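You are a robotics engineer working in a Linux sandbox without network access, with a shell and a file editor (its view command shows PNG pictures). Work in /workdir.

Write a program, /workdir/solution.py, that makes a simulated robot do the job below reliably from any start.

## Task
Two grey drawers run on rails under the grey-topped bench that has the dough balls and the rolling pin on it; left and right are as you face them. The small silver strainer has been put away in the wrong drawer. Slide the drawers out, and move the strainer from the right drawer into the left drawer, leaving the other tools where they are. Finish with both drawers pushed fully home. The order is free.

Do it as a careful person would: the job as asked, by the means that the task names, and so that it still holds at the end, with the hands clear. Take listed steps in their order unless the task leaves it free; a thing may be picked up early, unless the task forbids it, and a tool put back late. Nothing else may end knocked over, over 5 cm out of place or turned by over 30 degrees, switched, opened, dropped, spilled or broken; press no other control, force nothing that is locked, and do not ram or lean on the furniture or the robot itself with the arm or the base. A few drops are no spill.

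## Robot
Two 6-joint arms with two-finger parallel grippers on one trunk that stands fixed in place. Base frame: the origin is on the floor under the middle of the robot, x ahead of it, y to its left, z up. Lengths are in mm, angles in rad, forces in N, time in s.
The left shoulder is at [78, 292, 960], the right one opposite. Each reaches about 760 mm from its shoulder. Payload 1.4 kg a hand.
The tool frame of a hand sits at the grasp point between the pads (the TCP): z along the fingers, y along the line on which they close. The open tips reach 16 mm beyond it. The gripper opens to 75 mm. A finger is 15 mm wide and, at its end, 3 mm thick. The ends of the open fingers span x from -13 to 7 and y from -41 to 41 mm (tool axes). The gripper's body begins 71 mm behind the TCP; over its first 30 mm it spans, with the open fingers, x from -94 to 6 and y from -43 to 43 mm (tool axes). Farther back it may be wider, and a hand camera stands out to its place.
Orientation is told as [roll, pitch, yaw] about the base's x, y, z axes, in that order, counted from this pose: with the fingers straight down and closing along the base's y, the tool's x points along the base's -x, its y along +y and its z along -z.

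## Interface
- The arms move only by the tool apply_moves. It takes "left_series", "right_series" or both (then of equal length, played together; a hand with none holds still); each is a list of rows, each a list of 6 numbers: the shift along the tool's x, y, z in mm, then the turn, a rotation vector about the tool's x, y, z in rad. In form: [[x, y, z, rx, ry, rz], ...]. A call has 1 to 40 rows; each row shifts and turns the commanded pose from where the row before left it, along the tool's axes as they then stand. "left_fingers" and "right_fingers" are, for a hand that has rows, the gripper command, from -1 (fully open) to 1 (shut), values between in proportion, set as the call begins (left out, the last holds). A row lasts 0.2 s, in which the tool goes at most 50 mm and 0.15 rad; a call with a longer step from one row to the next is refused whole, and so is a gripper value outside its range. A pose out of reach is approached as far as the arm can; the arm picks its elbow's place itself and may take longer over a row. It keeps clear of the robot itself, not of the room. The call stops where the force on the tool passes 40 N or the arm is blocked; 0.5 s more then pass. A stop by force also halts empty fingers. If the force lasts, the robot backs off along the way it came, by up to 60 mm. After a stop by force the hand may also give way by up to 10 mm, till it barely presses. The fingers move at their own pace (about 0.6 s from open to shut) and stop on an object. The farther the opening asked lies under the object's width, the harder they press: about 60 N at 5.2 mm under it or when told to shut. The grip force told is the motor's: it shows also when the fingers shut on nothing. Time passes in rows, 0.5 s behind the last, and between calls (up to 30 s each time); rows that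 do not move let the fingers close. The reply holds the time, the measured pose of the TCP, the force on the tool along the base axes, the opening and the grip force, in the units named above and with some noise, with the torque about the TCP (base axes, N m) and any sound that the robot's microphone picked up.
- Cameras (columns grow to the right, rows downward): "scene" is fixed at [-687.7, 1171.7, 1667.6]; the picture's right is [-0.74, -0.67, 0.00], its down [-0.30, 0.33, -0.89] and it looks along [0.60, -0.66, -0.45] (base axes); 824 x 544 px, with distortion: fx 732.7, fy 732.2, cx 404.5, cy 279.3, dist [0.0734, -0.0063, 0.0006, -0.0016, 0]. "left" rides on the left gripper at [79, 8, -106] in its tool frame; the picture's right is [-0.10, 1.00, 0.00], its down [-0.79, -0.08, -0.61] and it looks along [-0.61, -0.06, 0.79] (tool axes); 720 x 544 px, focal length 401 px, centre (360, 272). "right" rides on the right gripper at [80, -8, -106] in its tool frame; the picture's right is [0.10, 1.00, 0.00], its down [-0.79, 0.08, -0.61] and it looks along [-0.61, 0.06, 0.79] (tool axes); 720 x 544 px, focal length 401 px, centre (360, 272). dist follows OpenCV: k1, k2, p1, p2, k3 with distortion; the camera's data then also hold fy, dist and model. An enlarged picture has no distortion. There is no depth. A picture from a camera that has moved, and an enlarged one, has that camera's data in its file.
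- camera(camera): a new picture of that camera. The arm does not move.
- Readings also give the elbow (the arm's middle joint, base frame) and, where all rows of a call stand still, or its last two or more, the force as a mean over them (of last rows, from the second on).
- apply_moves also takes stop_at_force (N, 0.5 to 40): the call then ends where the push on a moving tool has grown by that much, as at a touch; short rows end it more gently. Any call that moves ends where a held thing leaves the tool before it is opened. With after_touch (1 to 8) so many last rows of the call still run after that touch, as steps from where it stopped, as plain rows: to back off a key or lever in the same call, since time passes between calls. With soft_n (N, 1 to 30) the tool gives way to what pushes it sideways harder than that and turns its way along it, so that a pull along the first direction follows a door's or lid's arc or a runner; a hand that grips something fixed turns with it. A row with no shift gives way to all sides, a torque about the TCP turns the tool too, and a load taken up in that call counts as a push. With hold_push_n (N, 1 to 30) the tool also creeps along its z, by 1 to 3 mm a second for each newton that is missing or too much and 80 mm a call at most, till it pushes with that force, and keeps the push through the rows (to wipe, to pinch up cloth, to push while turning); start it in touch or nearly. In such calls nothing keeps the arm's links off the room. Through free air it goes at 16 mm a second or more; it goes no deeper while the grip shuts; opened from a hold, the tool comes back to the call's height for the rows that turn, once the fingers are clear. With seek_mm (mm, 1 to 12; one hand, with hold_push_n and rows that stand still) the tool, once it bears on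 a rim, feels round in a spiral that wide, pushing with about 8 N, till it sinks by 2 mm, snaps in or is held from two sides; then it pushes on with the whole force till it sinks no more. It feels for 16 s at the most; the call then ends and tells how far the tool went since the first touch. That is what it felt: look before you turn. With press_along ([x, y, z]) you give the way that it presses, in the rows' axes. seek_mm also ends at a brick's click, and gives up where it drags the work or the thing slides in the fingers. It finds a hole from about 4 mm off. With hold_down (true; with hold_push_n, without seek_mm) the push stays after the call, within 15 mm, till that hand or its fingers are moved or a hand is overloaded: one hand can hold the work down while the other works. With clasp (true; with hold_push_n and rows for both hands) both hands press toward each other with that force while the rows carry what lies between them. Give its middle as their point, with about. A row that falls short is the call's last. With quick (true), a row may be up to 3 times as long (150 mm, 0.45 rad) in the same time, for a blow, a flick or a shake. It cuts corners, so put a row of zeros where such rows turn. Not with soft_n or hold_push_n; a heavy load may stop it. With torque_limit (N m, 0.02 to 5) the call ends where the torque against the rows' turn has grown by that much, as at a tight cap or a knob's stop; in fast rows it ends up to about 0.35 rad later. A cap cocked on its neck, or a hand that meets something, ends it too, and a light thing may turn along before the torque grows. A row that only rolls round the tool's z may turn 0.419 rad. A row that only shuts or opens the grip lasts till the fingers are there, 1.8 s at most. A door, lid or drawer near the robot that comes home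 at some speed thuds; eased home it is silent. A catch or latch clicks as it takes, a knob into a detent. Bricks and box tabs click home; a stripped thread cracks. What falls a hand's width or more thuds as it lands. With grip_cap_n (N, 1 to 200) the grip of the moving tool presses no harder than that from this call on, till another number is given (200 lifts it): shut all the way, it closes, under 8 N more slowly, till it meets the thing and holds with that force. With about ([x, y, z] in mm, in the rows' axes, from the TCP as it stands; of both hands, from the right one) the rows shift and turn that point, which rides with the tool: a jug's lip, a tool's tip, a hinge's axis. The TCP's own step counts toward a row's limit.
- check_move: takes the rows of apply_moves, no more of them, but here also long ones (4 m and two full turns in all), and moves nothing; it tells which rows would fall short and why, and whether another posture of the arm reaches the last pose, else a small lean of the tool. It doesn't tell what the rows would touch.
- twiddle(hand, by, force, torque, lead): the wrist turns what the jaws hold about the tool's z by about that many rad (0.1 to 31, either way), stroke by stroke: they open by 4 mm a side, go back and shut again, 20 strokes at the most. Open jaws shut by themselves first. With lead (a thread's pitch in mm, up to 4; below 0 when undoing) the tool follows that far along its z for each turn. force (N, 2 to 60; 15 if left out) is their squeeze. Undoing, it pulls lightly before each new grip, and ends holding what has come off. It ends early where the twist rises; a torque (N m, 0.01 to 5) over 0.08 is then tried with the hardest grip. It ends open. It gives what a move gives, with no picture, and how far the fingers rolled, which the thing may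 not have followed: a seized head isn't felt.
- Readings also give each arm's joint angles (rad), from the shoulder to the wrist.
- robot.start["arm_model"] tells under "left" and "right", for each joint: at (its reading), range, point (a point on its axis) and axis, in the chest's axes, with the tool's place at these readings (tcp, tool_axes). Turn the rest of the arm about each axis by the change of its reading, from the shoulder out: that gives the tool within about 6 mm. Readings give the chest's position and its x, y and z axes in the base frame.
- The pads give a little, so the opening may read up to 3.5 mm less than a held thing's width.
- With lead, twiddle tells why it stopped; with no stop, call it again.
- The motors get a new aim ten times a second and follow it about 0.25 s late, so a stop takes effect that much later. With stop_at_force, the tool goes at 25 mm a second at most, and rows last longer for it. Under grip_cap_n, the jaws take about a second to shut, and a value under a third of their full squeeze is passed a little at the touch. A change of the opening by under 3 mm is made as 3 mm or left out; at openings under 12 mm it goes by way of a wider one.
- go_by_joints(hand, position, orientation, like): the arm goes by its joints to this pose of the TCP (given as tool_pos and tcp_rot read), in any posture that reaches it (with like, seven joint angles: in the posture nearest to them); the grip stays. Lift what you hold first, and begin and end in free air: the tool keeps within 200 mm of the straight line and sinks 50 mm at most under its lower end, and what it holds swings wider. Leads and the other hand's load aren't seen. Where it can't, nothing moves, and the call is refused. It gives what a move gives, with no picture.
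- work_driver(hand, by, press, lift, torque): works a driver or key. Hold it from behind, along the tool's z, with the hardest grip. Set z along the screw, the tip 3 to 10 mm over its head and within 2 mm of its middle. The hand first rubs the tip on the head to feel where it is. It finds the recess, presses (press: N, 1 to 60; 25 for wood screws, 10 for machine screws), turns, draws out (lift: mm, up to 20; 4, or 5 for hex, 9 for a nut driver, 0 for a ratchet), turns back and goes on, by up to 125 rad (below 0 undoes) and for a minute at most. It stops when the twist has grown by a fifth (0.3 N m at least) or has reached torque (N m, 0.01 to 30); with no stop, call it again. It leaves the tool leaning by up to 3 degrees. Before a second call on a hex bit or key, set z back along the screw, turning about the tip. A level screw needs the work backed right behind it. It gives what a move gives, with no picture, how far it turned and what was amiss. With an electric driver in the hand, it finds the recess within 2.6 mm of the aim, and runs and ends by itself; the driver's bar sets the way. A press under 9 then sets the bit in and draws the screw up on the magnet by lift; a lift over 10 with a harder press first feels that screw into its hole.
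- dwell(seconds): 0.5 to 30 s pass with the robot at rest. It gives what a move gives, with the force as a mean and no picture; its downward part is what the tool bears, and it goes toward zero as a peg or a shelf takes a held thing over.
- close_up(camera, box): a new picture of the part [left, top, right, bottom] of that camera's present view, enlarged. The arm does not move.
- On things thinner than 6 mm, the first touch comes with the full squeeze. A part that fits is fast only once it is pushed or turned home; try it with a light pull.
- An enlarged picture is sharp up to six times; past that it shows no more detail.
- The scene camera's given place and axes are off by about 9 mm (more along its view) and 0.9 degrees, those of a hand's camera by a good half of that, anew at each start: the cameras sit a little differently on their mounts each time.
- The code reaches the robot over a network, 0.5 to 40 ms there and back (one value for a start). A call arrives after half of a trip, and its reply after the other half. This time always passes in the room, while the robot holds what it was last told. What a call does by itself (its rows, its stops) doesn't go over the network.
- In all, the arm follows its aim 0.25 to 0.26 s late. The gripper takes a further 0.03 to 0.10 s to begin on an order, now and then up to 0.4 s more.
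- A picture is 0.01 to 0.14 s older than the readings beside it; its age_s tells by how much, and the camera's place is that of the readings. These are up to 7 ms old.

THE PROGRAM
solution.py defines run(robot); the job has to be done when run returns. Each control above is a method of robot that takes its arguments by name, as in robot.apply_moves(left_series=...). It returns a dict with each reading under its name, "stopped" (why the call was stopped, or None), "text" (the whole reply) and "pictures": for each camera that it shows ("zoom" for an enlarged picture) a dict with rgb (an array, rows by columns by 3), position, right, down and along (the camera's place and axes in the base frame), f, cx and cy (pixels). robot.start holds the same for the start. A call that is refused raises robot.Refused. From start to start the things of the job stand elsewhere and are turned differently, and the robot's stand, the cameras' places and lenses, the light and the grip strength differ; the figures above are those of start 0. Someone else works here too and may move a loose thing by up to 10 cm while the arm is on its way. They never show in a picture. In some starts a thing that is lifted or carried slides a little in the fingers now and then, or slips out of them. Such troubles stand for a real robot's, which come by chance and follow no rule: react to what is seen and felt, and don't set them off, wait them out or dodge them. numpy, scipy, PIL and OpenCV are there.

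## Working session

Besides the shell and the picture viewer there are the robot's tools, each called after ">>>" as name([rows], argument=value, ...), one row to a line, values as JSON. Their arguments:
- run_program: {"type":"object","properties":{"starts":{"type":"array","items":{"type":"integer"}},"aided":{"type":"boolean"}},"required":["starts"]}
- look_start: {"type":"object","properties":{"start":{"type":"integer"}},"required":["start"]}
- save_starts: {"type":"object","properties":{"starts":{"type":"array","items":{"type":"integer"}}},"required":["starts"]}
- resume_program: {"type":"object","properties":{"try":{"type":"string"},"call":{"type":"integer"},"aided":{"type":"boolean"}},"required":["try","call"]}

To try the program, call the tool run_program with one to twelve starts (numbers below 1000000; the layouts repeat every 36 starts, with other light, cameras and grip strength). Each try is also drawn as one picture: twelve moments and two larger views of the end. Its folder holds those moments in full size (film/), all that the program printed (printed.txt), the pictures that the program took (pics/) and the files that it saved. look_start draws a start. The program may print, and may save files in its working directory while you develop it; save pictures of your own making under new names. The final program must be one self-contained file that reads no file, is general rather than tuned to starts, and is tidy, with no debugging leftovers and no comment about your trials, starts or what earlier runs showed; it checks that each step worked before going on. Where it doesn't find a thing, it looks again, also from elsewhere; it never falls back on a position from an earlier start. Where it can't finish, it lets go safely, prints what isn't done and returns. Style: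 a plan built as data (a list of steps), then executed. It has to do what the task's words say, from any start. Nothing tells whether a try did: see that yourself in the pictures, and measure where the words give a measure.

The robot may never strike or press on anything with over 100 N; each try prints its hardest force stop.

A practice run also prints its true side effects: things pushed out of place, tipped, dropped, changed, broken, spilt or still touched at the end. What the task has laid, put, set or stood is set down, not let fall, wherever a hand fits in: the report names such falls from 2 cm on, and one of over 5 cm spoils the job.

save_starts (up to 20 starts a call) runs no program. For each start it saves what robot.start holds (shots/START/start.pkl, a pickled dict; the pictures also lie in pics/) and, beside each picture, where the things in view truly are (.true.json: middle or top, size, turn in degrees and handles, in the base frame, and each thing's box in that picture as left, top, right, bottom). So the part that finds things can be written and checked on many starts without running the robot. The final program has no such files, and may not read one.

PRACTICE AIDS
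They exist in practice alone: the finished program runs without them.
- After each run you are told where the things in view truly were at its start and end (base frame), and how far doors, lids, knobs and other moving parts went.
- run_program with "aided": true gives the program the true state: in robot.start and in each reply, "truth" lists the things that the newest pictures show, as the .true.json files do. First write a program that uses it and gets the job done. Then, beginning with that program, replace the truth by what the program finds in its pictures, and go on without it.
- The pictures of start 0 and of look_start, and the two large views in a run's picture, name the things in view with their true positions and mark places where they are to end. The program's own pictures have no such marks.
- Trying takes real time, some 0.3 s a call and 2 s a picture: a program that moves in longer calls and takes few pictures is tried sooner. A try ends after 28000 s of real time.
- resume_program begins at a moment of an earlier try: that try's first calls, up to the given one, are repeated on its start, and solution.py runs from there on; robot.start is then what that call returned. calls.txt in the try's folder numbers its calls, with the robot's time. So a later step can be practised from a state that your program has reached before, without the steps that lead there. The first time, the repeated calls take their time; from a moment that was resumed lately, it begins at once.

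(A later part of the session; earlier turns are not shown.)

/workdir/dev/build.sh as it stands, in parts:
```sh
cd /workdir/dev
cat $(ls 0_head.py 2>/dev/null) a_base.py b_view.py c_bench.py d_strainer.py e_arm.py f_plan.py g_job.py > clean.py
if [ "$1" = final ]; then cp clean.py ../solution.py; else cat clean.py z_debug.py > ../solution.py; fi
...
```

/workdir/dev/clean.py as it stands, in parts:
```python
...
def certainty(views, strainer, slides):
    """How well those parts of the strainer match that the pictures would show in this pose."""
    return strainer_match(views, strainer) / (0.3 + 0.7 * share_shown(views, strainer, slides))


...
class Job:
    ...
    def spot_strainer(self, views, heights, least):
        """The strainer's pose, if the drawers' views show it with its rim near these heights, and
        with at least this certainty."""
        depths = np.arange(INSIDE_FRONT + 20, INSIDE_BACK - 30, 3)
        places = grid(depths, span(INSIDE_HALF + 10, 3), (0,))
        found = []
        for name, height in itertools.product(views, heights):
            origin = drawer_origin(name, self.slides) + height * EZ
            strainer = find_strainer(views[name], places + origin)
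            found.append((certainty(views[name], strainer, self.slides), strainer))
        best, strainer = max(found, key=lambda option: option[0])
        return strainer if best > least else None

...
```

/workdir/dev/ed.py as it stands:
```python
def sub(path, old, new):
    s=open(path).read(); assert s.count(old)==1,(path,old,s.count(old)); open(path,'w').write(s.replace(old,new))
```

```bash
cd /workdir/dev; cat d_strainer.py e_arm.py
```

```text
# ---------------------------------------------------------------------------------------------
# The strainer. Its frame lies in the middle of the rim, with x away from the handle and z out
# of the bowl.
# ---------------------------------------------------------------------------------------------

RIM_RADIUS = 34.0
AT_REST = pose(about(EY, -13.6), (0, 0, FLOOR_Z + 34.2))
OVERTURN = pose(about(EX, 180))
FACE_DOWN = shifted(OVERTURN, (FLOOR_Z + 1.5) * EZ)


def circle(radius, count, height=0.0):
    angles = np.linspace(0, 2 * np.pi, count + 1)
    return np.c_[radius * np.cos(angles), radius * np.sin(angles), np.full(count + 1, height)]


def wire(corners, count):
    """Samples along a line in the plane of the rim."""
    return samples_along(np.c_[corners, np.zeros(len(corners))], count)


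def joined(lines):
    return tuple(np.concatenate(part) for part in zip(*lines))


RIM = samples_along(circle(RIM_RADIUS, 28), 1)
WIRES = joined([*[wire([(-38, 9 * side), (-55, 6 * side)], 3) for side in (1, -1)],
                *[wire([(-55, 6 * side), (-135, 7.3 * side)], 12) for side in (1, -1)],
                wire([(-135, 7.3), (-140, 3), (-140, -3), (-135, -7.3)], 1),
                wire([(37, 7), (44, 6), (46.5, 0), (44, -6), (37, -7)], 1)])
BESIDE_WIRES = joined([wire([(-60, y), (-130, y)], 6) for y in (-13, 0, 13)])
MESH = np.r_[circle(22, 8)[1:], circle(10, 4)[1:]]
BOWL = np.r_[circle(22, 8, -6)[1:], circle(14, 6, -20)[1:]]

# The strainer's body as spheres: centre and radius.
STRAINER_SPHERES = np.array([(*point, 6) for point in circle(30, 12, -3)[1:]]
                            + [(0, 0, -10, 24), (42, 0, 0, 5)]
                            + [(x, y, 0, 1.5) for x in range(-50, -141, -15) for y in (-6, 6)])


def outline_match(views, poses, outline):
    """How well an outline, given as points and directions, shows in these poses."""
    points, ways = place(poses, outline[0]), outline[1] @ np.swapaxes(poses[..., :3, :3], -1, -2)
    return np.mean([view.line_match(points, ways).mean(-1) for view in views], 0)


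def edge_on(views, poses, angle=0.2):
    """The share of the views that look along the strainer's rim, to within about this angle."""
    sights = [unit(poses[..., :3, 3] - view.camera[:3, 3]) for view in views]
    return np.clip(2 - np.abs((sights * poses[..., :3, 2]).sum(-1)) / angle, 0, 1).mean(0)


def mesh_match(views, points):
    return np.mean([sample(view.speckle, view.pixels(view.camera, points)).mean(-1)
                    for view in views], 0)


def strainer_match(views, poses):
    """About one where the pictures show the strainer in this pose, and near zero elsewhere."""
    beside = np.maximum(outline_match(views, poses, BESIDE_WIRES), 0)
    return (0.4 * outline_match(views, poses, RIM) + 0.25 * mesh_match(views, place(poses, BOWL))
            + 0.35 * (outline_match(views, poses, WIRES) - 0.6 * beside))


def hover(poses):
    """How far the strainer's bowl and its handle's end lie above the drawers' floor."""
    upward = np.clip(poses[..., 2, 2], -1, 0)
    bowl = poses[..., 2, 3] - 1.5 - (RIM_RADIUS - 1.5) * np.sqrt(1 - upward ** 2)
    handle = place(poses, grid((-138,), (-6, 6), (0,)))[..., 2].min(-1) - 1.5
    return np.stack([bowl, handle], -1) - FLOOR_Z


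def polish(views, guess, cost):
    """The pose near a guess that the pictures show best, less a cost."""
    random = np.random.default_rng(0)
    best, spread = guess, np.diag([3, 3, 3, 0.06, 0.05, 0.02])
    for _ in range(12):
        moves = random.normal(size=(240, 6)) @ spread
        moves[0] = 0
        poses = poses_of(turn(moves[:, 3:]), moves[:, :3])
        order = np.argsort(cost(best @ poses) - strainer_match(views, best @ poses))[:24]
        middle = moves[order].mean(0)
        best = best @ pose(turn(middle[3:]), middle[:3])
        spread = np.linalg.qr(np.r_[(moves[order] - middle) / np.sqrt(24), 0.35 * spread], "r")
    return best


def find_strainer(views, places):
    """The likeliest pose of the strainer with its rim about one of these places."""
    def unrest(poses):
        heights = hover(poses)
        off_floor = 0.02 * np.log1p((heights / 3) ** 2) + 0.02 * np.maximum(-heights - 2, 0)
        rolled = 0.02 * np.log1p((poses[..., 2, 1] / 0.05) ** 2)
        return off_floor.sum(-1) + rolled + 0.5 * edge_on(views, poses)

    places = places[np.argsort(-mesh_match(views, places[:, None] + MESH))[:2500]]
    leans = np.r_[[np.zeros(3)], circle(0.25, 8)[1:], circle(0.55, 10)[1:], circle(0.9, 14)[1:]]
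    rims = poses_of(turn(leans)[None], places[:, None]).reshape(-1, 4, 4)
    rims = rims[hover(rims @ OVERTURN)[:, 0] > -3]
    scores = (outline_match(views, rims, RIM) * (1 - edge_on(views, rims))
              + 0.6 * mesh_match(views, place(rims, MESH)))
    spins = poses_of(turn(np.radians(np.arange(0, 360, 1.5))[:, None] * EZ), np.zeros(3))
    tips = poses_of(turn(np.radians(span(14, 7))[:, None] * EY), np.zeros(3))
    level = np.unique(rims[np.argsort((rims[:, 2, 2] < 0.95) - scores)[:100], :3, 3], axis=0)
    rest = AT_REST if places[0, 2] > FLOOR_Z + 10 else FACE_DOWN
    families = [poses_of((spins @ rest)[None, :, :3, :3], level[:, None]).reshape(-1, 4, 4)]
    for _ in range(4):
        rim = rims[np.argmax(scores)]
        scores[np.linalg.norm(rims[:, :3, 3] - rim[:3, 3], axis=-1) < 12] = -1
        tries = (rim @ spins[:, None] @ tips).reshape(-1, 4, 4)
        families.append(np.r_[tries, tries @ OVERTURN])
    guesses = [tries[np.argmax(strainer_match(views, tries) - unrest(tries) / 3)]
               for tries in families]
    found = [polish(views, guess, unrest) for guess in guesses]
    return max(found, key=lambda result: strainer_match(views, result) - unrest(result))


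def refind_strainer(views, expected):
    """The likeliest pose of the strainer near the expected one, in views from one place. These
    tell little about its distance, and seen edge on it would fit any straight line."""
    sight = unit(expected[:3, 3] - views[0].camera[:3, 3])

    def surprise(poses):
        shift, turned = (poses - expected)[..., :3, 3], (poses - expected)[..., :3, :3]
        return ((shift ** 2).sum(-1) / 8000 + (shift @ sight) ** 2 / 2500
                + 3 * (turned ** 2).sum((-1, -2)) + 0.3 * edge_on(views, poses, 0.08))

    shifts = grid(span(26, 2), span(26, 2), span(16, 4))
    tries = poses_of(expected[:3, :3], expected[:3, 3] + shifts)
    guesses = [tries[np.argmax(strainer_match([view], tries) - surprise(tries))] for view in views]
    found = [polish(views, guess, surprise) for guess in (expected, *guesses)]
    return max(found, key=lambda result: strainer_match(views, result) - surprise(result))


def share_shown(views, strainer, slides):
    """How much of the strainer the pictures would show in this pose."""
    shown = 0
    for view, (outline, weight) in itertools.product(views, ((RIM, 0.65), (WIRES, 0.35))):
        points = place(strainer, outline[0])
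        clear = sample(view.clear, view.pixels(view.camera, points))
        shown += weight * np.mean(clear * in_sight(points, view.camera[:3, 3], slides))
    return shown / len(views)


def certainty(views, strainer, slides):
    """How well those parts of the strainer match that the pictures would show in this pose."""
    return strainer_match(views, strainer) / (0.3 + 0.7 * share_shown(views, strainer, slides))


def strainer_mask(view, strainer):
    """One in the part of a picture that the strainer takes up."""
    mask = np.zeros(view.grey.shape, np.float32)
    for part in (np.r_[circle(41, 16), circle(33, 12, -22), circle(22, 8, -35), [(52, 0, 0)]],
                 grid((-30, -146), (-14, 14), (-3, 3))):
        pixels = view.pixels(view.camera, place(strainer, part))
        cv2.fillConvexPoly(mask, cv2.convexHull(pixels.astype(np.int32)), 1)
    return mask


class Clutter:
    """Tells how far points are from the things that lie in a drawer; inside them, below zero.

    A cell is taken as filled if no picture shows a plain surface there and two pictures show it
    against the drawer's lit floor. The strainer is left out.
    """
    CELL = 4.0

    def __init__(self, views, name, slides, strainer):
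        origin = drawer_origin(name, slides)
        axes = [np.arange(INSIDE_FRONT + 16, INSIDE_BACK - 4, self.CELL), span(160, self.CELL),
                FLOOR_Z + np.arange(0, 100, self.CELL)]
        cells = np.stack(np.meshgrid(*axes, indexing="ij"), -1) + origin
        layers = cells[:, :, 2:17]
        seen, bare = np.zeros((2, *layers.shape[:3]), int)
        for view in views:
            eye, pixels = view.camera[:3, 3], view.pixels(view.camera, layers)
            shown = (sample(view.clear, pixels) > 0.5) & in_sight(layers, eye, slides)
            bare += shown & (sample(view.busy, pixels) < 0.5)
            behind = eye + (layers - eye) * (FLOOR_Z - eye[2]) / (layers[..., 2:] - eye[2])
            shown &= behind[..., 0] < SHADE_X
            shown &= np.abs(behind[..., 1] - origin[1]) < INSIDE_HALF - 14
            seen += shown & (sample(strainer_mask(view, strainer), pixels) < 0.5)
        lumps = label((bare == 0) & (seen >= 2))[0]
        free = np.ones(cells.shape[:3], bool)
        free[:, :, 2:17] = (lumps == 0) | (np.bincount(lumps.ravel())[lumps] < 50)
        free[-1, 0, 0] = False  # so that distances are defined in an empty drawer, too
        self.corner = cells[0, 0, 0]
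        self.distance = self.CELL * (distance_transform_edt(free) - distance_transform_edt(~free))
        known = (seen + bare)[::2, ::2, 0] >= 2
        self.floor_seen = layers[::2, ::2, 0][known] * (1, 1, 0)

    def gap(self, points):
        index = np.moveaxis((points - self.corner) / self.CELL, -1, 0)
        return map_coordinates(self.distance, index, order=1, cval=99.0, prefilter=False)

# ---------------------------------------------------------------------------------------------
# The arms
# ---------------------------------------------------------------------------------------------

OPEN = 75.0


class Trouble(Exception):
    """A step went otherwise than planned."""


class Arm:
    """Moves one hand, and keeps track of how its readings relate to the bench.

    The hand's orientation is read some degrees wrong and its place a few mm, so the two are
    related to the bench separately, and anew with every picture.
    """

    def __init__(self, robot, hand):
        self.robot, self.hand, self.reply, self.aim = robot, hand, robot.start, None
        self.bench, self.bench_turn, self.offset = np.eye(4), np.eye(3), np.zeros(3)
        self.mount_error = np.zeros(3)
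        self.offsets = [self.offset]  # all that the pictures of the bench have shown so far
        self.mishaps = []  # the poses in which something went wrong

    def read(self, name):
        return self.reply[f"{self.hand}_{name}"]

    @property
    def reading(self):
        rotation = Rotation.from_euler("xyz", self.read("tcp_rot")).as_matrix()
        return pose(rotation @ FINGERS_DOWN, self.read("tool_pos"))

    def as_read(self, poses):
        """What the readings say when the tool is in these poses of the bench frame."""
        positions = poses[..., :3, 3] @ self.bench[:3, :3].T + self.bench[:3, 3] + self.offset
        return poses_of(self.bench_turn @ poses[..., :3, :3], positions)

    def as_true(self, reading):
        position = (reading[:3, 3] - self.offset - self.bench[:3, 3]) @ self.bench[:3, :3]
        return pose(self.bench_turn.T @ reading[:3, :3], position)

    @property
    def pose(self):
        return self.as_true(self.reading)

    @property
    def is_held_up(self):
        """Whether the hand stays above or beside its aim by more than the soft joints explain."""
        lag = np.maximum((self.reading - self.aim)[:3, 3], (-np.inf, -np.inf, 0))
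        return np.linalg.norm(lag) + np.linalg.norm(self.read("wrist_force")) / 2 > 30

    def learn(self, reading, true):
        self.bench_turn = reading[:3, :3] @ true[:3, :3].T
        self.offset = reading[:3, 3] - (self.bench @ true)[:3, 3]

    def take_view(self):
        picture = self.robot.camera(camera=self.hand)["pictures"][self.hand]
        return view_of(picture, self.reading, self.read("opening"), self.mount_error)

    def take_aim(self):
        """Makes the present pose the commanded one: the arm is eased, and rows count from here."""
        self.aim = self.reading
        with suppress(self.robot.Refused):
            self.reply = self.robot.go_by_joints(
                hand=self.hand, position=self.read("tool_pos"), orientation=self.read("tcp_rot"),
                like=self.read("joint angles"))

    def command(self, aims):
        """Commands these poses in turn, as far as they are in reach. True if all are."""
        for first in range(0, len(aims), 40):
            chunk = np.array([self.aim, *aims[first:first + 40]])
            steps = np.linalg.inv(chunk[:-1]) @ chunk[1:]
            rows = np.c_[steps[:, :3, 3], turn_vector(steps[:, :3, :3])].tolist()
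            verdict = self.robot.check_move(**{f"{self.hand}_series": rows})["text"]
            short = re.search(r"fall short: rows? (\d+)", verdict)
            rows = rows[:int(short[1]) - 1] if short else rows
            if rows:
                self.run_rows(rows, chunk[len(rows)])
            if short:
                return False
        return True

    def run_rows(self, rows, aim, **options):
        self.reply = self.robot.apply_moves(**{f"{self.hand}_series": rows}, **options)
        self.aim = aim
        why = "it leant on something" if "leant on" in self.reply["text"] else self.reply["stopped"]
        if why:
            self.take_aim()
            raise Trouble(f"the {self.hand} arm was stopped: {why}")

    def set_fingers(self, opening, **options):
        """Returns the opening at which the fingers come to rest."""
        options[f"{self.hand}_fingers"] = 1 - 2 * opening / OPEN
        self.run_rows([[0] * 6] * 4, self.aim, **options)
        return self.read("opening")

    def go_as_read(self, readings, step=STRIDE):
        if not self.command(through([self.aim, *readings], step)):
            raise Trouble(f"the {self.hand} arm can't reach")

    def go(self, path, step=STRIDE):
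        """Moves through poses of the bench frame, by at most step in each row."""
        self.go_as_read(self.as_read(np.array(path)), step)

    def follow(self, path, step=12.0):
        """Moves through poses of the bench frame step by step, leading the aim by as much as the
        soft joints lag, unless something holds the hand up."""
        start = pose(self.aim[:3, :3], self.reading[:3, 3])
        lead = self.aim[:3, 3] - start[:3, 3]
        for wanted in through([start, *self.as_read(np.array(path))], step)[1:]:
            if self.is_held_up:
                self.take_aim()
                raise Trouble(f"the {self.hand} hand was held up")
            if not self.command(between(self.aim, shifted(wanted, lead), step / 2)):
                self.go_as_read([wanted], step / 2)
            lead = np.clip(lead + 0.6 * (wanted[:3, 3] - self.reading[:3, 3]), -20, 20)

    def drag(self, way, distance, to_stop):
        """Drags what the hand holds along a way of the bench frame; if there is a stop at that
        distance, slowly up to it. Tells whether the thing came to a stop."""
        way, start = self.bench[:3, :3] @ way, self.reading[:3, 3]
        gone, lag, stalls, stopped = 0.0, 0.0, 0, False
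        while gone < distance + (25 if to_stop else -3) and not stopped:
            rest = distance - gone
            nudge = np.clip(lag / 5, 1.5, 3)  # an arm that lags little soon presses hard
            stroke, step = (rest - 20, 10) if rest > 30 else (nudge, 0.5) if to_stop else (rest, 3)
            if not self.command(between(self.aim, shifted(self.aim, stroke * way), step)):
                break
            gain = (self.reading[:3, 3] - start) @ way - gone
            gone += gain
            lag = (self.aim - self.reading)[:3, 3] @ way
            force = np.linalg.norm(self.read("wrist_force"))
            taut = gone > 15 or force > 25 or lag > 45
            stalls = stalls + 1 if taut and gain < 0.4 * stroke else 0
            stopped = stalls >= (3 - (force > 25) - (force > 29) if to_stop else 2)
        self.take_aim()
        return stopped
```

```bash
cd /workdir/dev; cat f_plan.py
```

```text
# ---------------------------------------------------------------------------------------------
# Planning. A pose's risk is near zero where there is reach and room to spare, and about one
# where either runs out.
# ---------------------------------------------------------------------------------------------

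PLATFORM = np.array([(-80, -430, 800), (160, 430, 865)])
PARKED_LEFT_ARM = np.array([(0, 330, 980), (340, 520, 1300)])


def gripper_spheres(opening):
    """The gripper, its camera and the wrist's last motor as spheres in the tool frame."""
    finger = np.array([(0, 1.5, 13, 3), (-4, 4, -2, 6), (-24, 4, -10, 6), (-2, 7, -22, 9),
                       (-45, 6, -30, 8), (-5, 11, -48, 13), (-45, 11, -52, 13), (-88, 10, -54, 12)])
    finger[:, 1] += opening / 2
    body = [(x, y, -76, 19) for x in (-8, -44, -80) for y in (-32, 32)]
    wrist = [(-44, 0, z, 36) for z in (-105, -135, -165)]
    camera = [(87, 0, -126, 24), (30, 0, -126, 14)]
    return np.r_[finger, finger * (1, -1, 1, 1), body, wrist, camera]


def arm_shape(hand, readings):
    """For tool poses in the base frame: the least margin of any joint to its limit (rad, or
    100 mm of stretch), and the centres and radii of spheres round the wrist and forearm."""
    tool_x, tool_z = readings[..., :3, 0], readings[..., :3, 2]
    wrist = readings[..., :3, 3] - 166.2 * tool_z - 44.4 * tool_x
    base = np.array([60.0, 300 * SIDE[hand], 960])
    out = unit((wrist - base) * (1, 1, 0))
    pitch = np.arctan2((tool_z * out).sum(-1), tool_z[..., 2]) % (2 * np.pi)
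    sine, cosine = np.sin(pitch)[..., None], np.cos(pitch)[..., None]
    wrist_axis, forearm_end = sine * EZ - cosine * out, wrist - 74 * (sine * out + cosine * EZ)
    upper, lower, shoulder = 264.0, 252.3, base + 20 * out
    line = forearm_end - shoulder
    stretch = np.linalg.norm(line, axis=-1)
    bend = np.arccos(np.clip((stretch ** 2 - upper ** 2 - lower ** 2) / (2 * upper * lower), -1, 1))
    lean = (np.arctan2((line * out).sum(-1), line[..., 2])
            - np.arctan2(lower * np.sin(bend), upper + lower * np.cos(bend)))
    wrist_yaw = np.arcsin(np.clip((tool_z * np.cross(EZ, out)).sum(-1), -1, 1))
    wrist_roll = np.arccos(np.clip(-(tool_x * wrist_axis).sum(-1), -1, 1))
    margin = np.min([(upper + lower - stretch) / 100, 2.81 - bend, lean + 1.2,
                     1.53 - np.abs(pitch - lean - bend - 0.24), 1.3 - np.abs(wrist_yaw),
                     2.05 - wrist_roll], axis=0)
    elbow = shoulder + upper * (np.sin(lean)[..., None] * out + np.cos(lean)[..., None] * EZ)
    centres = np.stack([wrist + 68 * wrist_axis, forearm_end, 0.7 * forearm_end + 0.3 * elbow], -2)
    return margin, centres, np.array([50.0, 48.0, 45.0])


def box_gap(points, boxes):
    gap = np.inf
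    for low, high in boxes:
        beyond = np.maximum(low - points, points - high)
        outside = np.linalg.norm(np.maximum(beyond, 0), axis=-1)
        gap = np.minimum(gap, outside + np.minimum(beyond.max(-1), 0))
    return gap


def risk_of(spare, scale):
    return np.exp(np.minimum(-spare / scale, 5))


def reach_risk(arm, poses):
    return risk_of(arm_shape(arm.hand, arm.as_read(poses))[0] - 0.08, 0.07)


def mishap_risk(arm, poses):
    """Some risk for each earlier mishap in much the same pose."""
    scales = np.c_[np.full((4, 3), 0.5), np.full(4, 70.0)]
    return sum(0.5 * np.exp(-(((poses - mishap) / scales) ** 2).sum((-1, -2)))
               for mishap in arm.mishaps)


def clutter_risk(points, radii, clutter):
    gaps = [(things.gap(points) - radii).min(-1) for things in clutter]
    return 0.7 * risk_of(np.min(gaps, axis=0), 8) if gaps else 0.0


def hand_risk(arm, poses, opening, slides, clutter=()):
    """The risk that the arm can't take each of these poses, or touches something in it."""
    risk = reach_risk(arm, poses)
    near = risk < 10
    readings, spheres = arm.as_read(poses[near]), gripper_spheres(opening)
    _, arm_centres, arm_radii = arm_shape(arm.hand, readings)
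    hand = place(poses[near], spheres[:, :3])
    centres = np.concatenate([hand, place(np.linalg.inv(arm.bench), arm_centres)], -2)
    other_arm = np.sort(PARKED_LEFT_ARM * (1, -SIDE[arm.hand], 1), axis=0)
    gap = np.minimum(box_gap(centres, room_boxes(slides)),
                     box_gap(place(arm.bench, centres), [PLATFORM, other_arm]))
    hand_gap, arm_gap = np.split(gap - np.r_[spheres[:, 3], arm_radii], [len(spheres)], -1)
    risk[near] += (risk_of(hand_gap.min(-1) - 2, 5) + risk_of(arm_gap.min(-1) - 10, 5)
                   + clutter_risk(hand, spheres[:, 3], clutter))
    return risk + mishap_risk(arm, poses)


def strainer_risk(poses, slides, clutter):
    """The risk that the strainer touches anything but a drawer's floor in each of these poses."""
    centres, radii = place(poses, STRAINER_SPHERES[:, :3]), STRAINER_SPHERES[:, 3]
    walls = [box for box in room_boxes(slides) if box[1, 2] > FLOOR_Z]
    gap = (box_gap(centres, walls) - radii).min(-1)
    return risk_of(gap - 4, 6) + clutter_risk(centres, radii, clutter)


def brush_risk(poses, opening, strainer):
    """The risk that the empty hand touches the strainer in each of these poses."""
    spheres, outline = gripper_spheres(opening), place(strainer, np.r_[RIM[0], WIRES[0]])
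    distances = np.linalg.norm(place(poses, spheres[:, :3])[..., None, :] - outline, axis=-1)
    return risk_of((distances.min(-1) - spheres[:, 3]).min(-1) - 4, 4)


def plan_travel(arm, goal, slides):
    """A way for the empty hand from where it is to a pose, the shortest of the safest."""
    start, opening = arm.pose, arm.read("opening")
    home = arm.as_true(home_reading(arm.hand))

    def above(end):
        return [shifted(end, (-back, 0, max(height - end[2, 3], 0)))
                for back, height in grid((0, 50), (0, 870, 950))]

    routes = [[first, *middle, last, goal]
              for first in above(start) for last in above(goal) for middle in ([], [home])]

    def cost(route):
        poses = np.array(through([start, *route], 20))
        risks = hand_risk(arm, poses, opening, slides)
        wide = hand_risk(arm, shifted(poses, -12 * EZ), opening + 20, slides)
        return risks.max() + 0.02 * np.minimum(wide, 2).sum() + 0.003 * len(poses)
    return min(routes, key=cost)


def home_reading(hand, yaw=0.0, side=250.0):
    return pose(about(EZ, yaw) @ about(EY, -25) @ FINGERS_DOWN, (330, side * SIDE[hand], 980))


def park_reading(hand):
    return pose(FINGERS_DOWN, (270, 430 * SIDE[hand], 1030))


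CAMERA_PLACE = (80, 0, -106)  # in the tool frame, roughly
SIGHT_ANGLE = np.radians(24)  # between the fingers and the line of sight that clears them


def plan_view(arm, eye, target, slides):
    """A tool pose in reach whose camera is near the eye and shows the target before the fingers.
    Returns its cost, too."""
    shifts, swings = grid(span(120, 30), span(180, 30), span(60, 30)), span(45, 15)
    sight = unit(target - eye - shifts)[:, None]
    yaws = np.arctan2(sight[..., 1], np.maximum(sight[..., 0], 0.35)) + np.radians(swings)
    level = turn(yaws.reshape(-1, 1) * EZ).reshape(*yaws.shape, 3, 3)
    upward = unit(np.cross(sight, level[..., 1]))
    tool_z = np.cos(SIGHT_ANGLE) * sight - np.sin(SIGHT_ANGLE) * upward
    tool_y = unit(np.cross(level[..., 0], tool_z))
    rotations = np.stack([np.cross(tool_y, tool_z), tool_y, tool_z], -1)
    poses = poses_of(rotations, (eye + shifts)[:, None] - rotations @ CAMERA_PLACE)
    cost = np.linalg.norm(shifts, axis=-1)[:, None] / 300 + np.abs(swings) / 200
    cost = cost + 4 * hand_risk(arm, poses, OPEN + 30, slides) + (poses[..., 2, 3] < 900)
    best = np.unravel_index(np.argmin(cost), cost.shape)
    return cost[best], poses[best]


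@dataclass
class Hold:
    """A part of a drawer that the fingers can take, and how much it is shunned."""
    part: str
    point: tuple  # in the drawer's frame
    width: float
    opening: float
    grips: np.ndarray  # the hand's yaw, tilt and lean in degrees
    cost: float

    def tool(self, name, slides, grips):
        turns = Rotation.from_euler("zxy", grips[..., [0, 2, 1]] * (1, 1, -1), degrees=True)
        return poses_of(turns.as_matrix() @ FINGERS_DOWN, drawer_origin(name, slides) + self.point)

    def holds(self, opening):
        return abs(opening - self.width) < 6


# The top of the front serves where the handle has come too near the robot to be reached.
HOLDS = [Hold("handle", (0, 0, BAR_Z), 2 * BAR_RADIUS, 30.0,
              grid((90, -90), range(0, 56, 5), span(40, 10)), cost=0.0),
         Hold("front", (44, 0, FRONT_TOP_Z - 10), 19.0, 56.0,
              grid((90, -90), range(0, 16, 5), span(30, 10)), cost=0.3)]
APPROACH = 60.0


def free_travel(bench, name):
    """How far a drawer may come out and still keep clear of the robot."""
    slides = np.arange(TRAVEL, -1, -5)
    outline = np.r_[grid((34,), span(180, 10), (800,)), grid((-6,), span(80, 10), (800,))]
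    points = place(bench, outline + drawer_origin(name, SHUT) - slides[:, None, None] * EX)
    return slides[np.argmax(box_gap(points, [PLATFORM]).min(-1) > 25)]


def stroke_effort(arm, name, hold, grip, pulling):
    """What a stroke costs, its risks apart. A steep hand bends far under a push, and a flat or
    outward-facing one sees little of the bench."""
    yaw, tilt, lean = grip
    steep = np.interp(tilt, (0, 15, 25), (0.1, 0.05, 0) if pulling else (0.8, 0.2, 0))
    flat = 0.015 * max(tilt - 45, 0)
    outward = 0.3 * (yaw * SIDE[arm.hand] > 0)
    return 0.3 + hold.cost + steep + flat + outward + abs(lean) / 150 + 0.2 * (arm.hand != name)


def grip_risks(arm, name, hold, slides, pulling):
    """For each grip on this hold: the risk of dragging the drawer with it, when the soft wrist
    tilts by some degrees, and the risk of taking or leaving it."""
    give = np.interp(hold.grips[:, 1], (20, 35), (10, 5) if pulling else (-26, -16))[:, None] * EY
    tools, bent = [hold.tool(name, slides, grips) for grips in (hold.grips, hold.grips + give)]
    return (hand_risk(arm, bent, hold.width, {**slides, name: 0}),
            np.maximum(hand_risk(arm, tools, hold.opening - 8, slides),
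                       hand_risk(arm, backed(tools, APPROACH), hold.opening, slides)))


def plan_stroke(arms, name, goal, slides):
    """The first of the strokes that best slide a drawer toward its goal, as an arm, a hold, a grip
    and the slide it reaches; None if no stroke is worth making."""
    pulling, first = goal > 0, max(slides[name], 1.0)
    stations = np.linspace(first, goal, max(int(np.ceil(abs(goal - first) / 10)), 1) + 1)
    holding, passing = np.stack([
        np.hstack([grip_risks(arm, name, hold, {**slides, name: slide}, pulling)
                   for arm in arms for hold in HOLDS]) for slide in stations], 1)
    options = [(arm, hold, grip) for arm in arms for hold in HOLDS for grip in hold.grips]
    efforts = [stroke_effort(arm, name, hold, grip, pulling) for arm, hold, grip in options]
    cost_from = np.abs(goal - stations) / 50 + (0 if pulling else 20) * (stations > 0)
    for start in reversed(range(len(stations) - 1)):
        risks = np.maximum(np.maximum.accumulate(holding[start:]), passing[start:])
        costs = (np.maximum(risks, passing[start]) + efforts + cost_from[start:, None])[1:]
        worthwhile = costs.min() < cost_from[start]
        cost_from[start] = min(costs.min(), cost_from[start])
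    end, option = np.unravel_index(np.argmin(costs), costs.shape)
    return (*options[option], stations[end + 1]) if worthwhile else None


@dataclass
class Grasp:
    """The tool's pose in the strainer's frame, and how much this grasp is shunned."""
    tool: np.ndarray
    cost: float
    width: float  # of what the fingers shut on
    play: float  # degrees by which the strainer may spin between them
    sink: float = 0.0  # how much deeper the hand goes if the drawer's floor lets it

    def holds(self, opening):
        return max(self.width - 25, 1) < opening < self.width + 12

    @property
    def opening(self):
        return min(self.width + 23, OPEN)

    @property
    def release(self):
        return min(self.width + 12, OPEN)


def tilted(yaw, tilt):
    return about(EZ, yaw) @ about(EY, -tilt) @ FINGERS_DOWN


def upright_grasps():
    """Pinches across the handle's wires, which roll over in fingers that lean far sideways, and
    pinches on the rim."""
    for x, yaw, tilt, lean in grid((-56, -74), (0, 180), range(-10, 56, 5), span(24, 8)):
        tool = backed(pose(about(EX, lean) @ tilted(yaw, tilt), (x, 0, 0)), 7)
        cost = abs(tilt - 15) / 500 + np.interp(abs(lean), (0, 8, 16, 24), (0, 0.05, 0.25, 1.4))
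        cost += 0.1 * (x < -60)
        yield Grasp(tool, cost, width=14, play=4, sink=6)
    angles = [angle * side for angle in range(50, 131, 20) for side in (1, -1)]
    for angle, yaw, tilt, lean in grid(angles, (90, -90), range(-15, 51, 13), (0, 12)):
        tool = backed(pose(about(EY, lean) @ tilted(yaw, tilt), (33, 0, 0)), 4)
        yield Grasp(pose(about(EZ, angle)) @ tool, 1.3 + abs(tilt - 10) / 300, width=4, play=15)


def face_down_grasps():
    """Grips round the dome, and pinches across the wires with the fingertips on the floor."""
    for yaw, back, tilt in grid(span(60, 15), (0, 180), range(-10, 41, 10)):
        tool = backed(pose(tilted(yaw + back, tilt), (0, 0, 10)), 16)
        yield Grasp(OVERTURN @ tool, abs(tilt) / 100, width=62, play=10, sink=8)
    for x, yaw, tilt in grid((-56, -74), (0, 180), range(-10, 31, 5)):
        tool = backed(pose(tilted(yaw, tilt), (x, 0, 8)), 16)
        yield Grasp(OVERTURN @ tool, abs(tilt) / 50, width=14, play=4, sink=16)


CARRY_LIFT = 112.0
# How far the hand may draw back as it rises, and by how many degrees it steepens meanwhile.
RETREATS = [(0, 0), (25, 0), (50, 0), (85, 0), (75, 15), (100, 20), (130, 0), (130, 25)]
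REGRASP_COST = 1.0
COST_LIMIT = 12.0  # of a transfer that the hand can make without running into something


@dataclass
class Transfer:
    """How an arm takes the strainer elsewhere. Both ways lead from a drawer's floor upward."""
    cost: float
    arm: Arm
    grasp: Grasp
    way_out: list
    midway: np.ndarray
    way_in: list

    @property
    def landing(self):
        return self.way_in[0] @ np.linalg.inv(self.grasp.tool)


def plan_way_up(arm, grasp, opening, strainer, slides, clutter):
    """The safest way to lift the strainer clear of its drawer, from under the bench if need be."""
    low, lift = strainer @ grasp.tool, CARRY_LIFT - min(max(hover(strainer).min(), 0), 50)

    def drawn(back, dip, height):
        return pose(about(EY, dip) @ low[:3, :3], low[:3, 3] + (-back, 0, min(height, lift)))
    ways = [[low, drawn(0, 0, rise), drawn(*retreat, rise + 25), drawn(*retreat, lift)]
            for rise in (45, 30, 10) for retreat in RETREATS]

    def risk(way):
        poses = np.array(through(way, 14))
        held = strainer_risk(poses[2:] @ np.linalg.inv(grasp.tool), slides, clutter)
        brush = brush_risk(np.array(through(way[1:], 7)), opening, strainer)
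        detour = (way[0] - way[2])[:3, 3].sum() / 4000
        return (hand_risk(arm, poses, opening, slides, clutter).max() + held.max() / 2
                + brush.max() + detour)
    return min(((risk(way), way) for way in ways), key=lambda option: option[0])


def nearest_way_up(ways, start):
    """What is left to go of the way up that passes nearest to this pose."""
    *corners, top = min(ways, key=lambda way: ((way - start)[:, :3, 3] ** 2).sum(-1).min())
    return [corner for corner in corners if corner[2, 3] > start[2, 3] + 3] + [top]


def plan_midway(arm, grasp, start, end, slides):
    """The safest pose, turned either way round, by which to cross from one place to the other."""
    yaw = turn_vector(end[:3, :3] @ start[:3, :3].T)[2]
    middle = (start[:3, 3] + end[:3, 3]) / 2
    midways = [pose(turn(angle / 2 * EZ) @ start[:3, :3], middle - back * EX)
               for angle in (yaw, yaw - 2 * np.pi * np.sign(yaw)) for back in (0, 60)]

    def risk(midway):
        poses = np.array(through([start, midway, end], 25))
        held = strainer_risk(poses @ np.linalg.inv(grasp.tool), slides, ())
        return hand_risk(arm, poses, grasp.width, slides).max() + held.max() + len(poses) / 1000
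    return min(((risk(midway), midway) for midway in midways), key=lambda option: option[0])


def resting_places(floor, rest, slides, clutter):
    """Diverse poses in which the strainer would lie on this floor with room round it."""
    yaws = turn(np.radians(np.arange(0, 360, 10))[:, None] * EZ)
    poses = (poses_of(yaws[None], floor[:, None]) @ rest).reshape(-1, 4, 4)
    ends = place(poses, np.array([(-141.0, 0, 0)]))[:, 0]
    aside = np.abs(ends[:, 1] - (floor[:, 1].max() + floor[:, 1].min()) / 2)
    poses = poses[(aside < INSIDE_HALF) & (ends[:, 0] > floor[:, 0].min() - 30)]
    bowl_risks = clutter_risk(poses[:, None, :3, 3] - 10 * EZ, 24, clutter)
    poses = poses[np.argsort(bowl_risks)[:len(poses) // 2]]
    order = np.argsort(strainer_risk(poses, slides, clutter))
    kinds = np.c_[poses[order, :2, 3] // 24, poses[order, :2, 0].round(2)]
    return poses[order[np.sort(np.unique(kinds, axis=0, return_index=True)[1])[:700]]]


class Landings:
    """The poses in which the strainer, level or a little tilted, touches down in some resting
    places. Each place may carry a cost for what is still to be done from there."""

    def __init__(self, rests, onward, slides, clutter):
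        self.rests, self.slides, self.clutter = rests, slides, clutter
        tilts = grid(span(20, 10), (0, 10, 20), (0,))
        poses = rests[:, None] @ poses_of(turn(np.radians(tilts)), np.zeros(3))
        self.poses = shifted(poses, -hover(poses).min(-1)[..., None] * EZ)
        self.costs = np.reshape(onward, (-1, 1)) + (tilts ** 2).sum(-1) / 2500
        self.costs_with = cache(self.costs_with)

    def costs_with(self, play):
        """The cost of each pose if the strainer may have spun by so many degrees. Its handle is
        to clear the walls even if it has spun a good deal more."""
        def risk(spin, clutter):
            poses = poses_of(about(EZ, spin) @ self.rests[:, :3, :3], self.rests[:, :3, 3])
            return np.minimum(strainer_risk(poses, self.slides, clutter), 4)
        likely = np.average([risk(spin, self.clutter) for spin in (-play, 0, play)], 0, (1, 2, 1))
        caught = risk(-1.7 * play, ()) + risk(1.7 * play, ())
        return self.costs + (likely + caught / 7)[:, None]

    def best(self, arm, grasp):
        """The two best poses for this grasp, each after its own cost and the hand's risk in it."""
        costs, tools = self.costs_with(grasp.play), self.poses @ grasp.tool
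        askew, flat = np.abs(tools[..., 2, 1]), np.maximum(tools[..., 2, 2] + 0.8, 0)
        rough = costs + reach_risk(arm, tools) + risk_of(0.45 - askew, 0.02) + 4 * flat
        spots = np.argsort(rough.min(1))[:250]
        near = spots, rough[spots].argmin(1)
        risks = hand_risk(arm, tools[near], grasp.release, self.slides, self.clutter)
        order = np.argsort(costs[near] + risks)[:2]
        return list(zip(costs[near][order], risks[order], self.poses[near][order]))


def plan_transfer(arms, strainer, grasps, landings):
    """The arm, grasp and landing that take the strainer there with the least risk."""
    room = landings.slides, landings.clutter
    tools = strainer @ np.array([grasp.tool for grasp in grasps])
    openings = np.array([grasp.opening for grasp in grasps])
    options = []
    for arm in arms:
        picks = np.array([grasp.cost for grasp in grasps])
        for opening in set(openings):
            picks[openings == opening] += hand_risk(arm, tools[openings == opening], opening, *room)
        for index in np.argsort(picks)[:min(260, (picks < picks.min() + 2.5).sum())]:
            options += [(picks[index] + cost + risk, arm, grasps[index], cost, landing)
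                        for cost, risk, landing in landings.best(arm, grasps[index])]
    transfers = []
    for _, arm, grasp, cost, landing in sorted(options, key=lambda option: option[0])[:40]:
        out_risk, way_out = plan_way_up(arm, grasp, grasp.opening, strainer, *room)
        in_risk, way_in = plan_way_up(arm, grasp, grasp.release, landing, *room)
        carry_risk, midway = plan_midway(arm, grasp, way_out[-1], way_in[-1], landings.slides)
        cost += grasp.cost + out_risk + in_risk + carry_risk / 2
        transfers.append(Transfer(cost, arm, grasp, way_out, midway, way_in))
    return min(transfers, key=lambda transfer: transfer.cost)


def plan_next_transfer(arms, strainer, slides, clutter, may_halt):
    """The transfer into the left drawer or, if that is safer, to a place in the right drawer from
    which the strainer can be taken with a better grasp."""
    upright = strainer[2, 2] > 0
    grasps = list(upright_grasps() if upright else face_down_grasps())
    rest = AT_REST if upright else FACE_DOWN
    left, right = [resting_places(things.floor_seen, rest, slides, clutter) for things in clutter]
    goals = Landings(left, 0.0, slides, clutter)
    direct = plan_transfer(arms, strainer, grasps, goals)
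    if not may_halt or direct.cost < 2 * REGRASP_COST:
        return direct
    onward = [grasp.cost + hand_risk(arm, right @ grasp.tool, grasp.opening, slides, clutter)
              + sum(goals.best(arm, grasp)[0][:2])
              for arm in arms for grasp in grasps[::3] if grasp.cost < 0.5]
    halts = Landings(right, np.min(onward, 0) + REGRASP_COST, slides, clutter)
    halting = plan_transfer(arms, strainer, grasps, halts)
    return halting if halting.cost < direct.cost else direct
```

```bash
cd /workdir/dev; mkdir -p bak11; cp 0_head.py a_base.py b_view.py c_bench.py d_strainer.py e_arm.py f_plan.py g_job.py z_debug.py bak11/
PYTHONPATH=. python3 - <<'E'
from ed import sub
sub('g_job.py','''        """The strainer's pose, if the drawers' views show it with its rim near these heights, and
        with at least this certainty."""''','''        """The strainer's pose, if the drawers' views show it with its rim near these heights, and
        with at least this certainty, or more in the drawer that it was taken out of."""''')
sub('g_job.py','''            found.append((certainty(views[name], strainer, self.slides), strainer))
''','''            surprise = 0.12 * (self.laid and name == "right")
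            found.append((certainty(views[name], strainer, self.slides) - surprise, strainer))
''')
E
sh build.sh final; cmp clean.py ../solution.py && echo same; awk 'length>100' ../solution.py | wc -l; python3 -m pyflakes ../solution.py 2>&1 | head; wc -l ../solution.py; grep -n "open(\|pickle\|truth\|savez\|imwrite" ../solution.py
```

```text
same
0
python3.13: No module named pyflakes
1585 ../solution.py
```

>>> run_program(starts=[1224,1225,1226,1227,1228,1229,1230,1231,1232,1233,1234,1235], aided=false)

```text
start 1224: the program ran to its end; ended at 480 s after 541 calls; force stops 0; side effects: none; picture: runs/033_start1224/film.png
truly, at the start (base frame, mm): right shaping bench drawer middle [740.0, -130.0, 723.0], slid to 0.0 (shut 0.0, open 320.0); left shaping bench drawer middle [740.0, 230.0, 723.0], slid to 0.0 (shut 0.0, open 320.0)
truly, at the end (base frame, mm): right shaping bench drawer middle [740.0, -130.0, 723.0], slid to 0.0 (shut 0.0, open 320.0); left shaping bench drawer middle [740.0, 230.0, 723.0], slid to 0.0 (shut 0.0, open 320.0); tea strainer middle [845.0, 266.0, 720.0], turned 10.0 degrees; rolling pin middle [690.0, 380.0, 908.0], turned -90.0 degrees
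truly, parts that move: right shaping bench drawer slides from 0 (shut) to 320 (open) mm: 0 at the start, 0 to 311.6 on the way, 0 at the end; left shaping bench drawer slides from 0 (shut) to 320 (open) mm: 0 at the start, 0 to 305.9 on the way, 0 at the end
All steps are done.

start 1225: the program ran to its end; ended at 596 s after 641 calls; force stops 0; side effects: none; picture: runs/033_start1225/film.png
truly, at the start (base frame, mm): right shaping bench drawer middle [790.0, -180.0, 723.0], slid to 0.0 (shut 0.0, open 320.0); left shaping bench drawer middle [790.0, 180.0, 723.0], slid to 0.0 (shut 0.0, open 320.0); tea strainer middle [841.0, -180.0, 720.0], turned -178.0 degrees; rolling pin middle [740.0, 330.0, 908.0], turned -90.0 degrees; flour bowl middle [800.0, -280.0, 915.0], turned -180.0 degrees
truly, at the end (base frame, mm): right shaping bench drawer middle [790.0, -180.0, 723.0], slid to 0.0 (shut 0.0, open 320.0); left shaping bench drawer middle [790.0, 180.0, 723.0], slid to 0.0 (shut 0.0, open 320.0)
truly, parts that move: right shaping bench drawer slides from 0 (shut) to 320 (open) mm: 0 at the start, 0 to 319 on the way, 0 at the end; left shaping bench drawer slides from 0 (shut) to 320 (open) mm: 0 at the start, 0 to 314.6 on the way, 0 at the end
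All steps are done.

start 1226: the program ran to its end; ended at 412 s after 452 calls; force stops 0; side effects: none; picture: runs/033_start1226/film.png
truly, at the start (base frame, mm): right shaping bench drawer middle [827.0, 360.0, 723.0], slid to 0.0 (shut 0.0, open 320.0); left shaping bench drawer middle [573.0, 615.0, 723.0], slid to 0.0 (shut 0.0, open 320.0); dough ball middle [721.0, 509.0, 899.0]; rolling pin middle [431.0, 686.0, 908.0], turned -45.0 degrees
truly, at the end (base frame, mm): right shaping bench drawer middle [827.0, 360.0, 723.0], slid to 0.0 (shut 0.0, open 320.0); left shaping bench drawer middle [573.0, 615.0, 723.0], slid to 0.0 (shut 0.0, open 320.0); rolling pin middle [431.0, 686.0, 908.0], turned -45.0 degrees
truly, parts that move: right shaping bench drawer slides from 0 (shut) to 320 (open) mm: 0 at the start, 0 to 309.7 on the way, 0 at the end; left shaping bench drawer slides from 0 (shut) to 320 (open) mm: 0 at the start, 0 to 257.5 on the way, 0 at the end
All steps are done.

start 1227: the program ran to its end; ended at 481 s after 531 calls; force stops 0; side effects: none; picture: runs/033_start1227/film.png
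truly, at the start (base frame, mm): right shaping bench drawer middle [740.0, -130.0, 723.0], slid to 0.0 (shut 0.0, open 320.0); left shaping bench drawer middle [740.0, 230.0, 723.0], slid to 0.0 (shut 0.0, open 320.0); rolling pin middle [690.0, 380.0, 908.0], turned -90.0 degrees
truly, at the end (base frame, mm): right shaping bench drawer middle [740.0, -130.0, 723.0], slid to 0.0 (shut 0.0, open 320.0); left shaping bench drawer middle [740.0, 230.0, 723.0], slid to 0.0 (shut 0.0, open 320.0); tea strainer middle [762.0, 297.0, 721.0], turned 175.0 degrees; rolling pin middle [690.0, 380.0, 908.0], turned -90.0 degrees
truly, parts that move: right shaping bench drawer slides from 0 (shut) to 320 (open) mm: 0 at the start, 0 to 311.4 on the way, 0 at the end; left shaping bench drawer slides from 0 (shut) to 320 (open) mm: 0 at the start, 0 to 314.7 on the way, 0 at the end
All steps are done.

start 1228: the program ran to its end; ended at 514 s after 550 calls; force stops 0; side effects: none; picture: runs/033_start1228/film.png
truly, at the start (base frame, mm): right shaping bench drawer middle [690.0, -130.0, 723.0], slid to 0.0 (shut 0.0, open 320.0); left shaping bench drawer middle [690.0, 230.0, 723.0], slid to 0.0 (shut 0.0, open 320.0); rolling pin middle [640.0, 380.0, 908.0], turned -90.0 degrees; flour bowl middle [700.0, -230.0, 915.0], turned -180.0 degrees; pastry brush middle [770.0, 450.0, 886.0], turned -100.0 degrees; dough in a tub middle [750.0, -500.0, 907.0], turned 180.0 degrees; dough tub middle [750.0, -500.0, 944.0], turned -90.0 degrees; dough ball middle [720.0, 50.0, 899.0]; dough tub lid middle [750.0, -500.0, 1003.0], turned -90.0 degrees; whisk middle [772.0, 230.0, 723.0], turned 179.0 degrees
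truly, at the end (base frame, mm): right shaping bench drawer middle [690.0, -130.0, 723.0], slid to 0.0 (shut 0.0, open 320.0); left shaping bench drawer middle [690.0, 230.0, 723.0], slid to 0.0 (shut 0.0, open 320.0); tea strainer middle [798.0, 287.0, 720.0], turned 0.0 degrees; rolling pin middle [640.0, 380.0, 908.0], turned -90.0 degrees
truly, parts that move: right shaping bench drawer slides from 0 (shut) to 320 (open) mm: 0 at the start, 0 to 311.1 on the way, 0 at the end; left shaping bench drawer slides from 0 (shut) to 320 (open) mm: 0 at the start, 0 to 316.8 on the way, 0 at the end
All steps are done.

start 1229: the program ran to its end; ended at 450 s after 486 calls; force stops 0; side effects: none; picture: runs/033_start1229/film.png
truly, at the start (base frame, mm): right shaping bench drawer middle [790.0, -80.0, 723.0], slid to 0.0 (shut 0.0, open 320.0); left shaping bench drawer middle [790.0, 280.0, 723.0], slid to 0.0 (shut 0.0, open 320.0); rolling pin middle [740.0, 430.0, 908.0], turned -90.0 degrees; flour bowl middle [800.0, -180.0, 915.0], turned -180.0 degrees
truly, at the end (base frame, mm): right shaping bench drawer middle [790.0, -80.0, 723.0], slid to 0.0 (shut 0.0, open 320.0); left shaping bench drawer middle [790.0, 280.0, 723.0], slid to 0.0 (shut 0.0, open 320.0); tea strainer middle [843.0, 333.0, 720.0], turned -1.0 degrees
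truly, parts that move: right shaping bench drawer slides from 0 (shut) to 320 (open) mm: 0 at the start, 0 to 315.4 on the way, 0 at the end; left shaping bench drawer slides from 0 (shut) to 320 (open) mm: 0 at the start, 0 to 315.1 on the way, 0 at the end
All steps are done.

start 1230: the program ran to its end; ended at 638 s after 705 calls; force stops 0; side effects: none; picture: runs/033_start1230/film.png
truly, at the start (base frame, mm): right shaping bench drawer middle [740.0, -180.0, 723.0], slid to 0.0 (shut 0.0, open 320.0); left shaping bench drawer middle [740.0, 180.0, 723.0], slid to 0.0 (shut 0.0, open 320.0); rolling pin middle [690.0, 330.0, 908.0], turned -90.0 degrees; flour bowl middle [750.0, -280.0, 915.0], turned -180.0 degrees; pastry brush middle [820.0, 400.0, 886.0], turned -100.0 degrees
truly, at the end (base frame, mm): right shaping bench drawer middle [740.0, -180.0, 723.0], slid to 0.0 (shut 0.0, open 320.0); left shaping bench drawer middle [740.0, 180.0, 723.0], slid to 0.0 (shut 0.0, open 320.0); tea strainer middle [775.0, 233.0, 721.0], turned -12.0 degrees
truly, parts that move: right shaping bench drawer slides from 0 (shut) to 320 (open) mm: 0 at the start, 0 to 313.2 on the way, 0 at the end; left shaping bench drawer slides from 0 (shut) to 320 (open) mm: 0 at the start, 0 to 311.9 on the way, 0 at the end
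All steps are done.

start 1231: the program ran to its end; ended at 479 s after 515 calls; force stops 0; side effects: none; picture: runs/033_start1231/film.png
truly, at the start (base frame, mm): right shaping bench drawer middle [790.0, -130.0, 723.0], slid to 0.0 (shut 0.0, open 320.0); left shaping bench drawer middle [790.0, 230.0, 723.0], slid to 0.0 (shut 0.0, open 320.0); tea strainer middle [890.0, -82.0, 720.0], turned 174.0 degrees; rolling pin middle [740.0, 380.0, 908.0], turned -90.0 degrees; flour bowl middle [800.0, -230.0, 915.0], turned -180.0 degrees
truly, at the end (base frame, mm): right shaping bench drawer middle [790.0, -130.0, 723.0], slid to 0.0 (shut 0.0, open 320.0); left shaping bench drawer middle [790.0, 230.0, 723.0], slid to 0.0 (shut 0.0, open 320.0); tea strainer middle [798.0, 294.0, 721.0], turned 171.0 degrees
truly, parts that move: right shaping bench drawer slides from 0 (shut) to 320 (open) mm: 0 at the start, 0 to 319.7 on the way, 0 at the end; left shaping bench drawer slides from 0 (shut) to 320 (open) mm: 0 at the start, 0 to 315.9 on the way, 0 at the end
All steps are done.

start 1232: the program ran to its end; ended at 451 s after 487 calls; force stops 0; side effects: none; picture: runs/033_start1232/film.png
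truly, at the start (base frame, mm): right shaping bench drawer middle [790.0, -130.0, 723.0], slid to 0.0 (shut 0.0, open 320.0); left shaping bench drawer middle [790.0, 230.0, 723.0], slid to 0.0 (shut 0.0, open 320.0)
truly, at the end (base frame, mm): right shaping bench drawer middle [790.0, -130.0, 723.0], slid to 0.0 (shut 0.0, open 320.0); left shaping bench drawer middle [790.0, 230.0, 723.0], slid to 0.0 (shut 0.0, open 320.0); tea strainer middle [895.0, 273.0, 720.0], turned 8.0 degrees
truly, parts that move: right shaping bench drawer slides from 0 (shut) to 320 (open) mm: 0 at the start, 0 to 316.7 on the way, 0 at the end; left shaping bench drawer slides from 0 (shut) to 320 (open) mm: 0 at the start, 0 to 309.6 on the way, 0 at the end
All steps are done.

start 1233: the program ran to its end; ended at 452 s after 465 calls; force stops 0; side effects: none; picture: runs/033_start1233/film.png
truly, at the start (base frame, mm): right shaping bench drawer middle [790.0, -180.0, 723.0], slid to 0.0 (shut 0.0, open 320.0); left shaping bench drawer middle [790.0, 180.0, 723.0], slid to 0.0 (shut 0.0, open 320.0); tea strainer middle [914.0, -180.0, 720.0], turned -178.0 degrees; rolling pin middle [740.0, 330.0, 908.0], turned -90.0 degrees; flour bowl middle [800.0, -280.0, 915.0], turned -180.0 degrees
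truly, at the end (base frame, mm): right shaping bench drawer middle [790.0, -180.0, 723.0], slid to 0.0 (shut 0.0, open 320.0); left shaping bench drawer middle [790.0, 180.0, 723.0], slid to 0.0 (shut 0.0, open 320.0); tea strainer middle [791.0, 139.0, 720.0], turned -163.0 degrees
truly, parts that move: right shaping bench drawer slides from 0 (shut) to 320 (open) mm: 0 at the start, 0 to 318.7 on the way, 0 at the end; left shaping bench drawer slides from 0 (shut) to 320 (open) mm: 0 at the start, 0 to 303.5 on the way, 0 at the end
All steps are done.

start 1234: the program ran to its end; ended at 433 s after 468 calls; force stops 0; side effects: none; picture: runs/033_start1234/film.png
truly, at the start (base frame, mm): right shaping bench drawer middle [790.0, -180.0, 723.0], slid to 0.0 (shut 0.0, open 320.0); left shaping bench drawer middle [790.0, 180.0, 723.0], slid to 0.0 (shut 0.0, open 320.0); rolling pin middle [740.0, 330.0, 908.0], turned -90.0 degrees; flour bowl middle [800.0, -280.0, 915.0], turned -180.0 degrees
truly, at the end (base frame, mm): right shaping bench drawer middle [790.0, -180.0, 723.0], slid to 0.0 (shut 0.0, open 320.0); left shaping bench drawer middle [790.0, 180.0, 723.0], slid to 0.1 (shut 0.0, open 320.0)
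truly, parts that move: right shaping bench drawer slides from 0 (shut) to 320 (open) mm: 0 at the start, 0 to 307.3 on the way, 0 at the end; left shaping bench drawer slides from 0 (shut) to 320 (open) mm: 0 at the start, 0 to 318.4 on the way, 0.1 at the end
All steps are done.

start 1235: the program ran to its end; ended at 442 s after 475 calls; force stops 0; side effects: none; picture: runs/033_start1235/film.png
truly, at the start (base frame, mm): right shaping bench drawer middle [790.0, -180.0, 723.0], slid to 0.0 (shut 0.0, open 320.0); left shaping bench drawer middle [790.0, 180.0, 723.0], slid to 0.0 (shut 0.0, open 320.0); tea strainer middle [908.0, -180.0, 720.0], turned -178.0 degrees; rolling pin middle [740.0, 330.0, 908.0], turned -90.0 degrees; flour bowl middle [800.0, -280.0, 915.0], turned -180.0 degrees
truly, at the end (base frame, mm): right shaping bench drawer middle [790.0, -180.0, 723.0], slid to 0.0 (shut 0.0, open 320.0); left shaping bench drawer middle [790.0, 180.0, 723.0], slid to 0.0 (shut 0.0, open 320.0)
truly, parts that move: right shaping bench drawer slides from 0 (shut) to 320 (open) mm: 0 at the start, 0 to 316.9 on the way, 0 at the end; left shaping bench drawer slides from 0 (shut) to 320 (open) mm: 0 at the start, 0 to 306.3 on the way, 0 at the end
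All steps are done.
```

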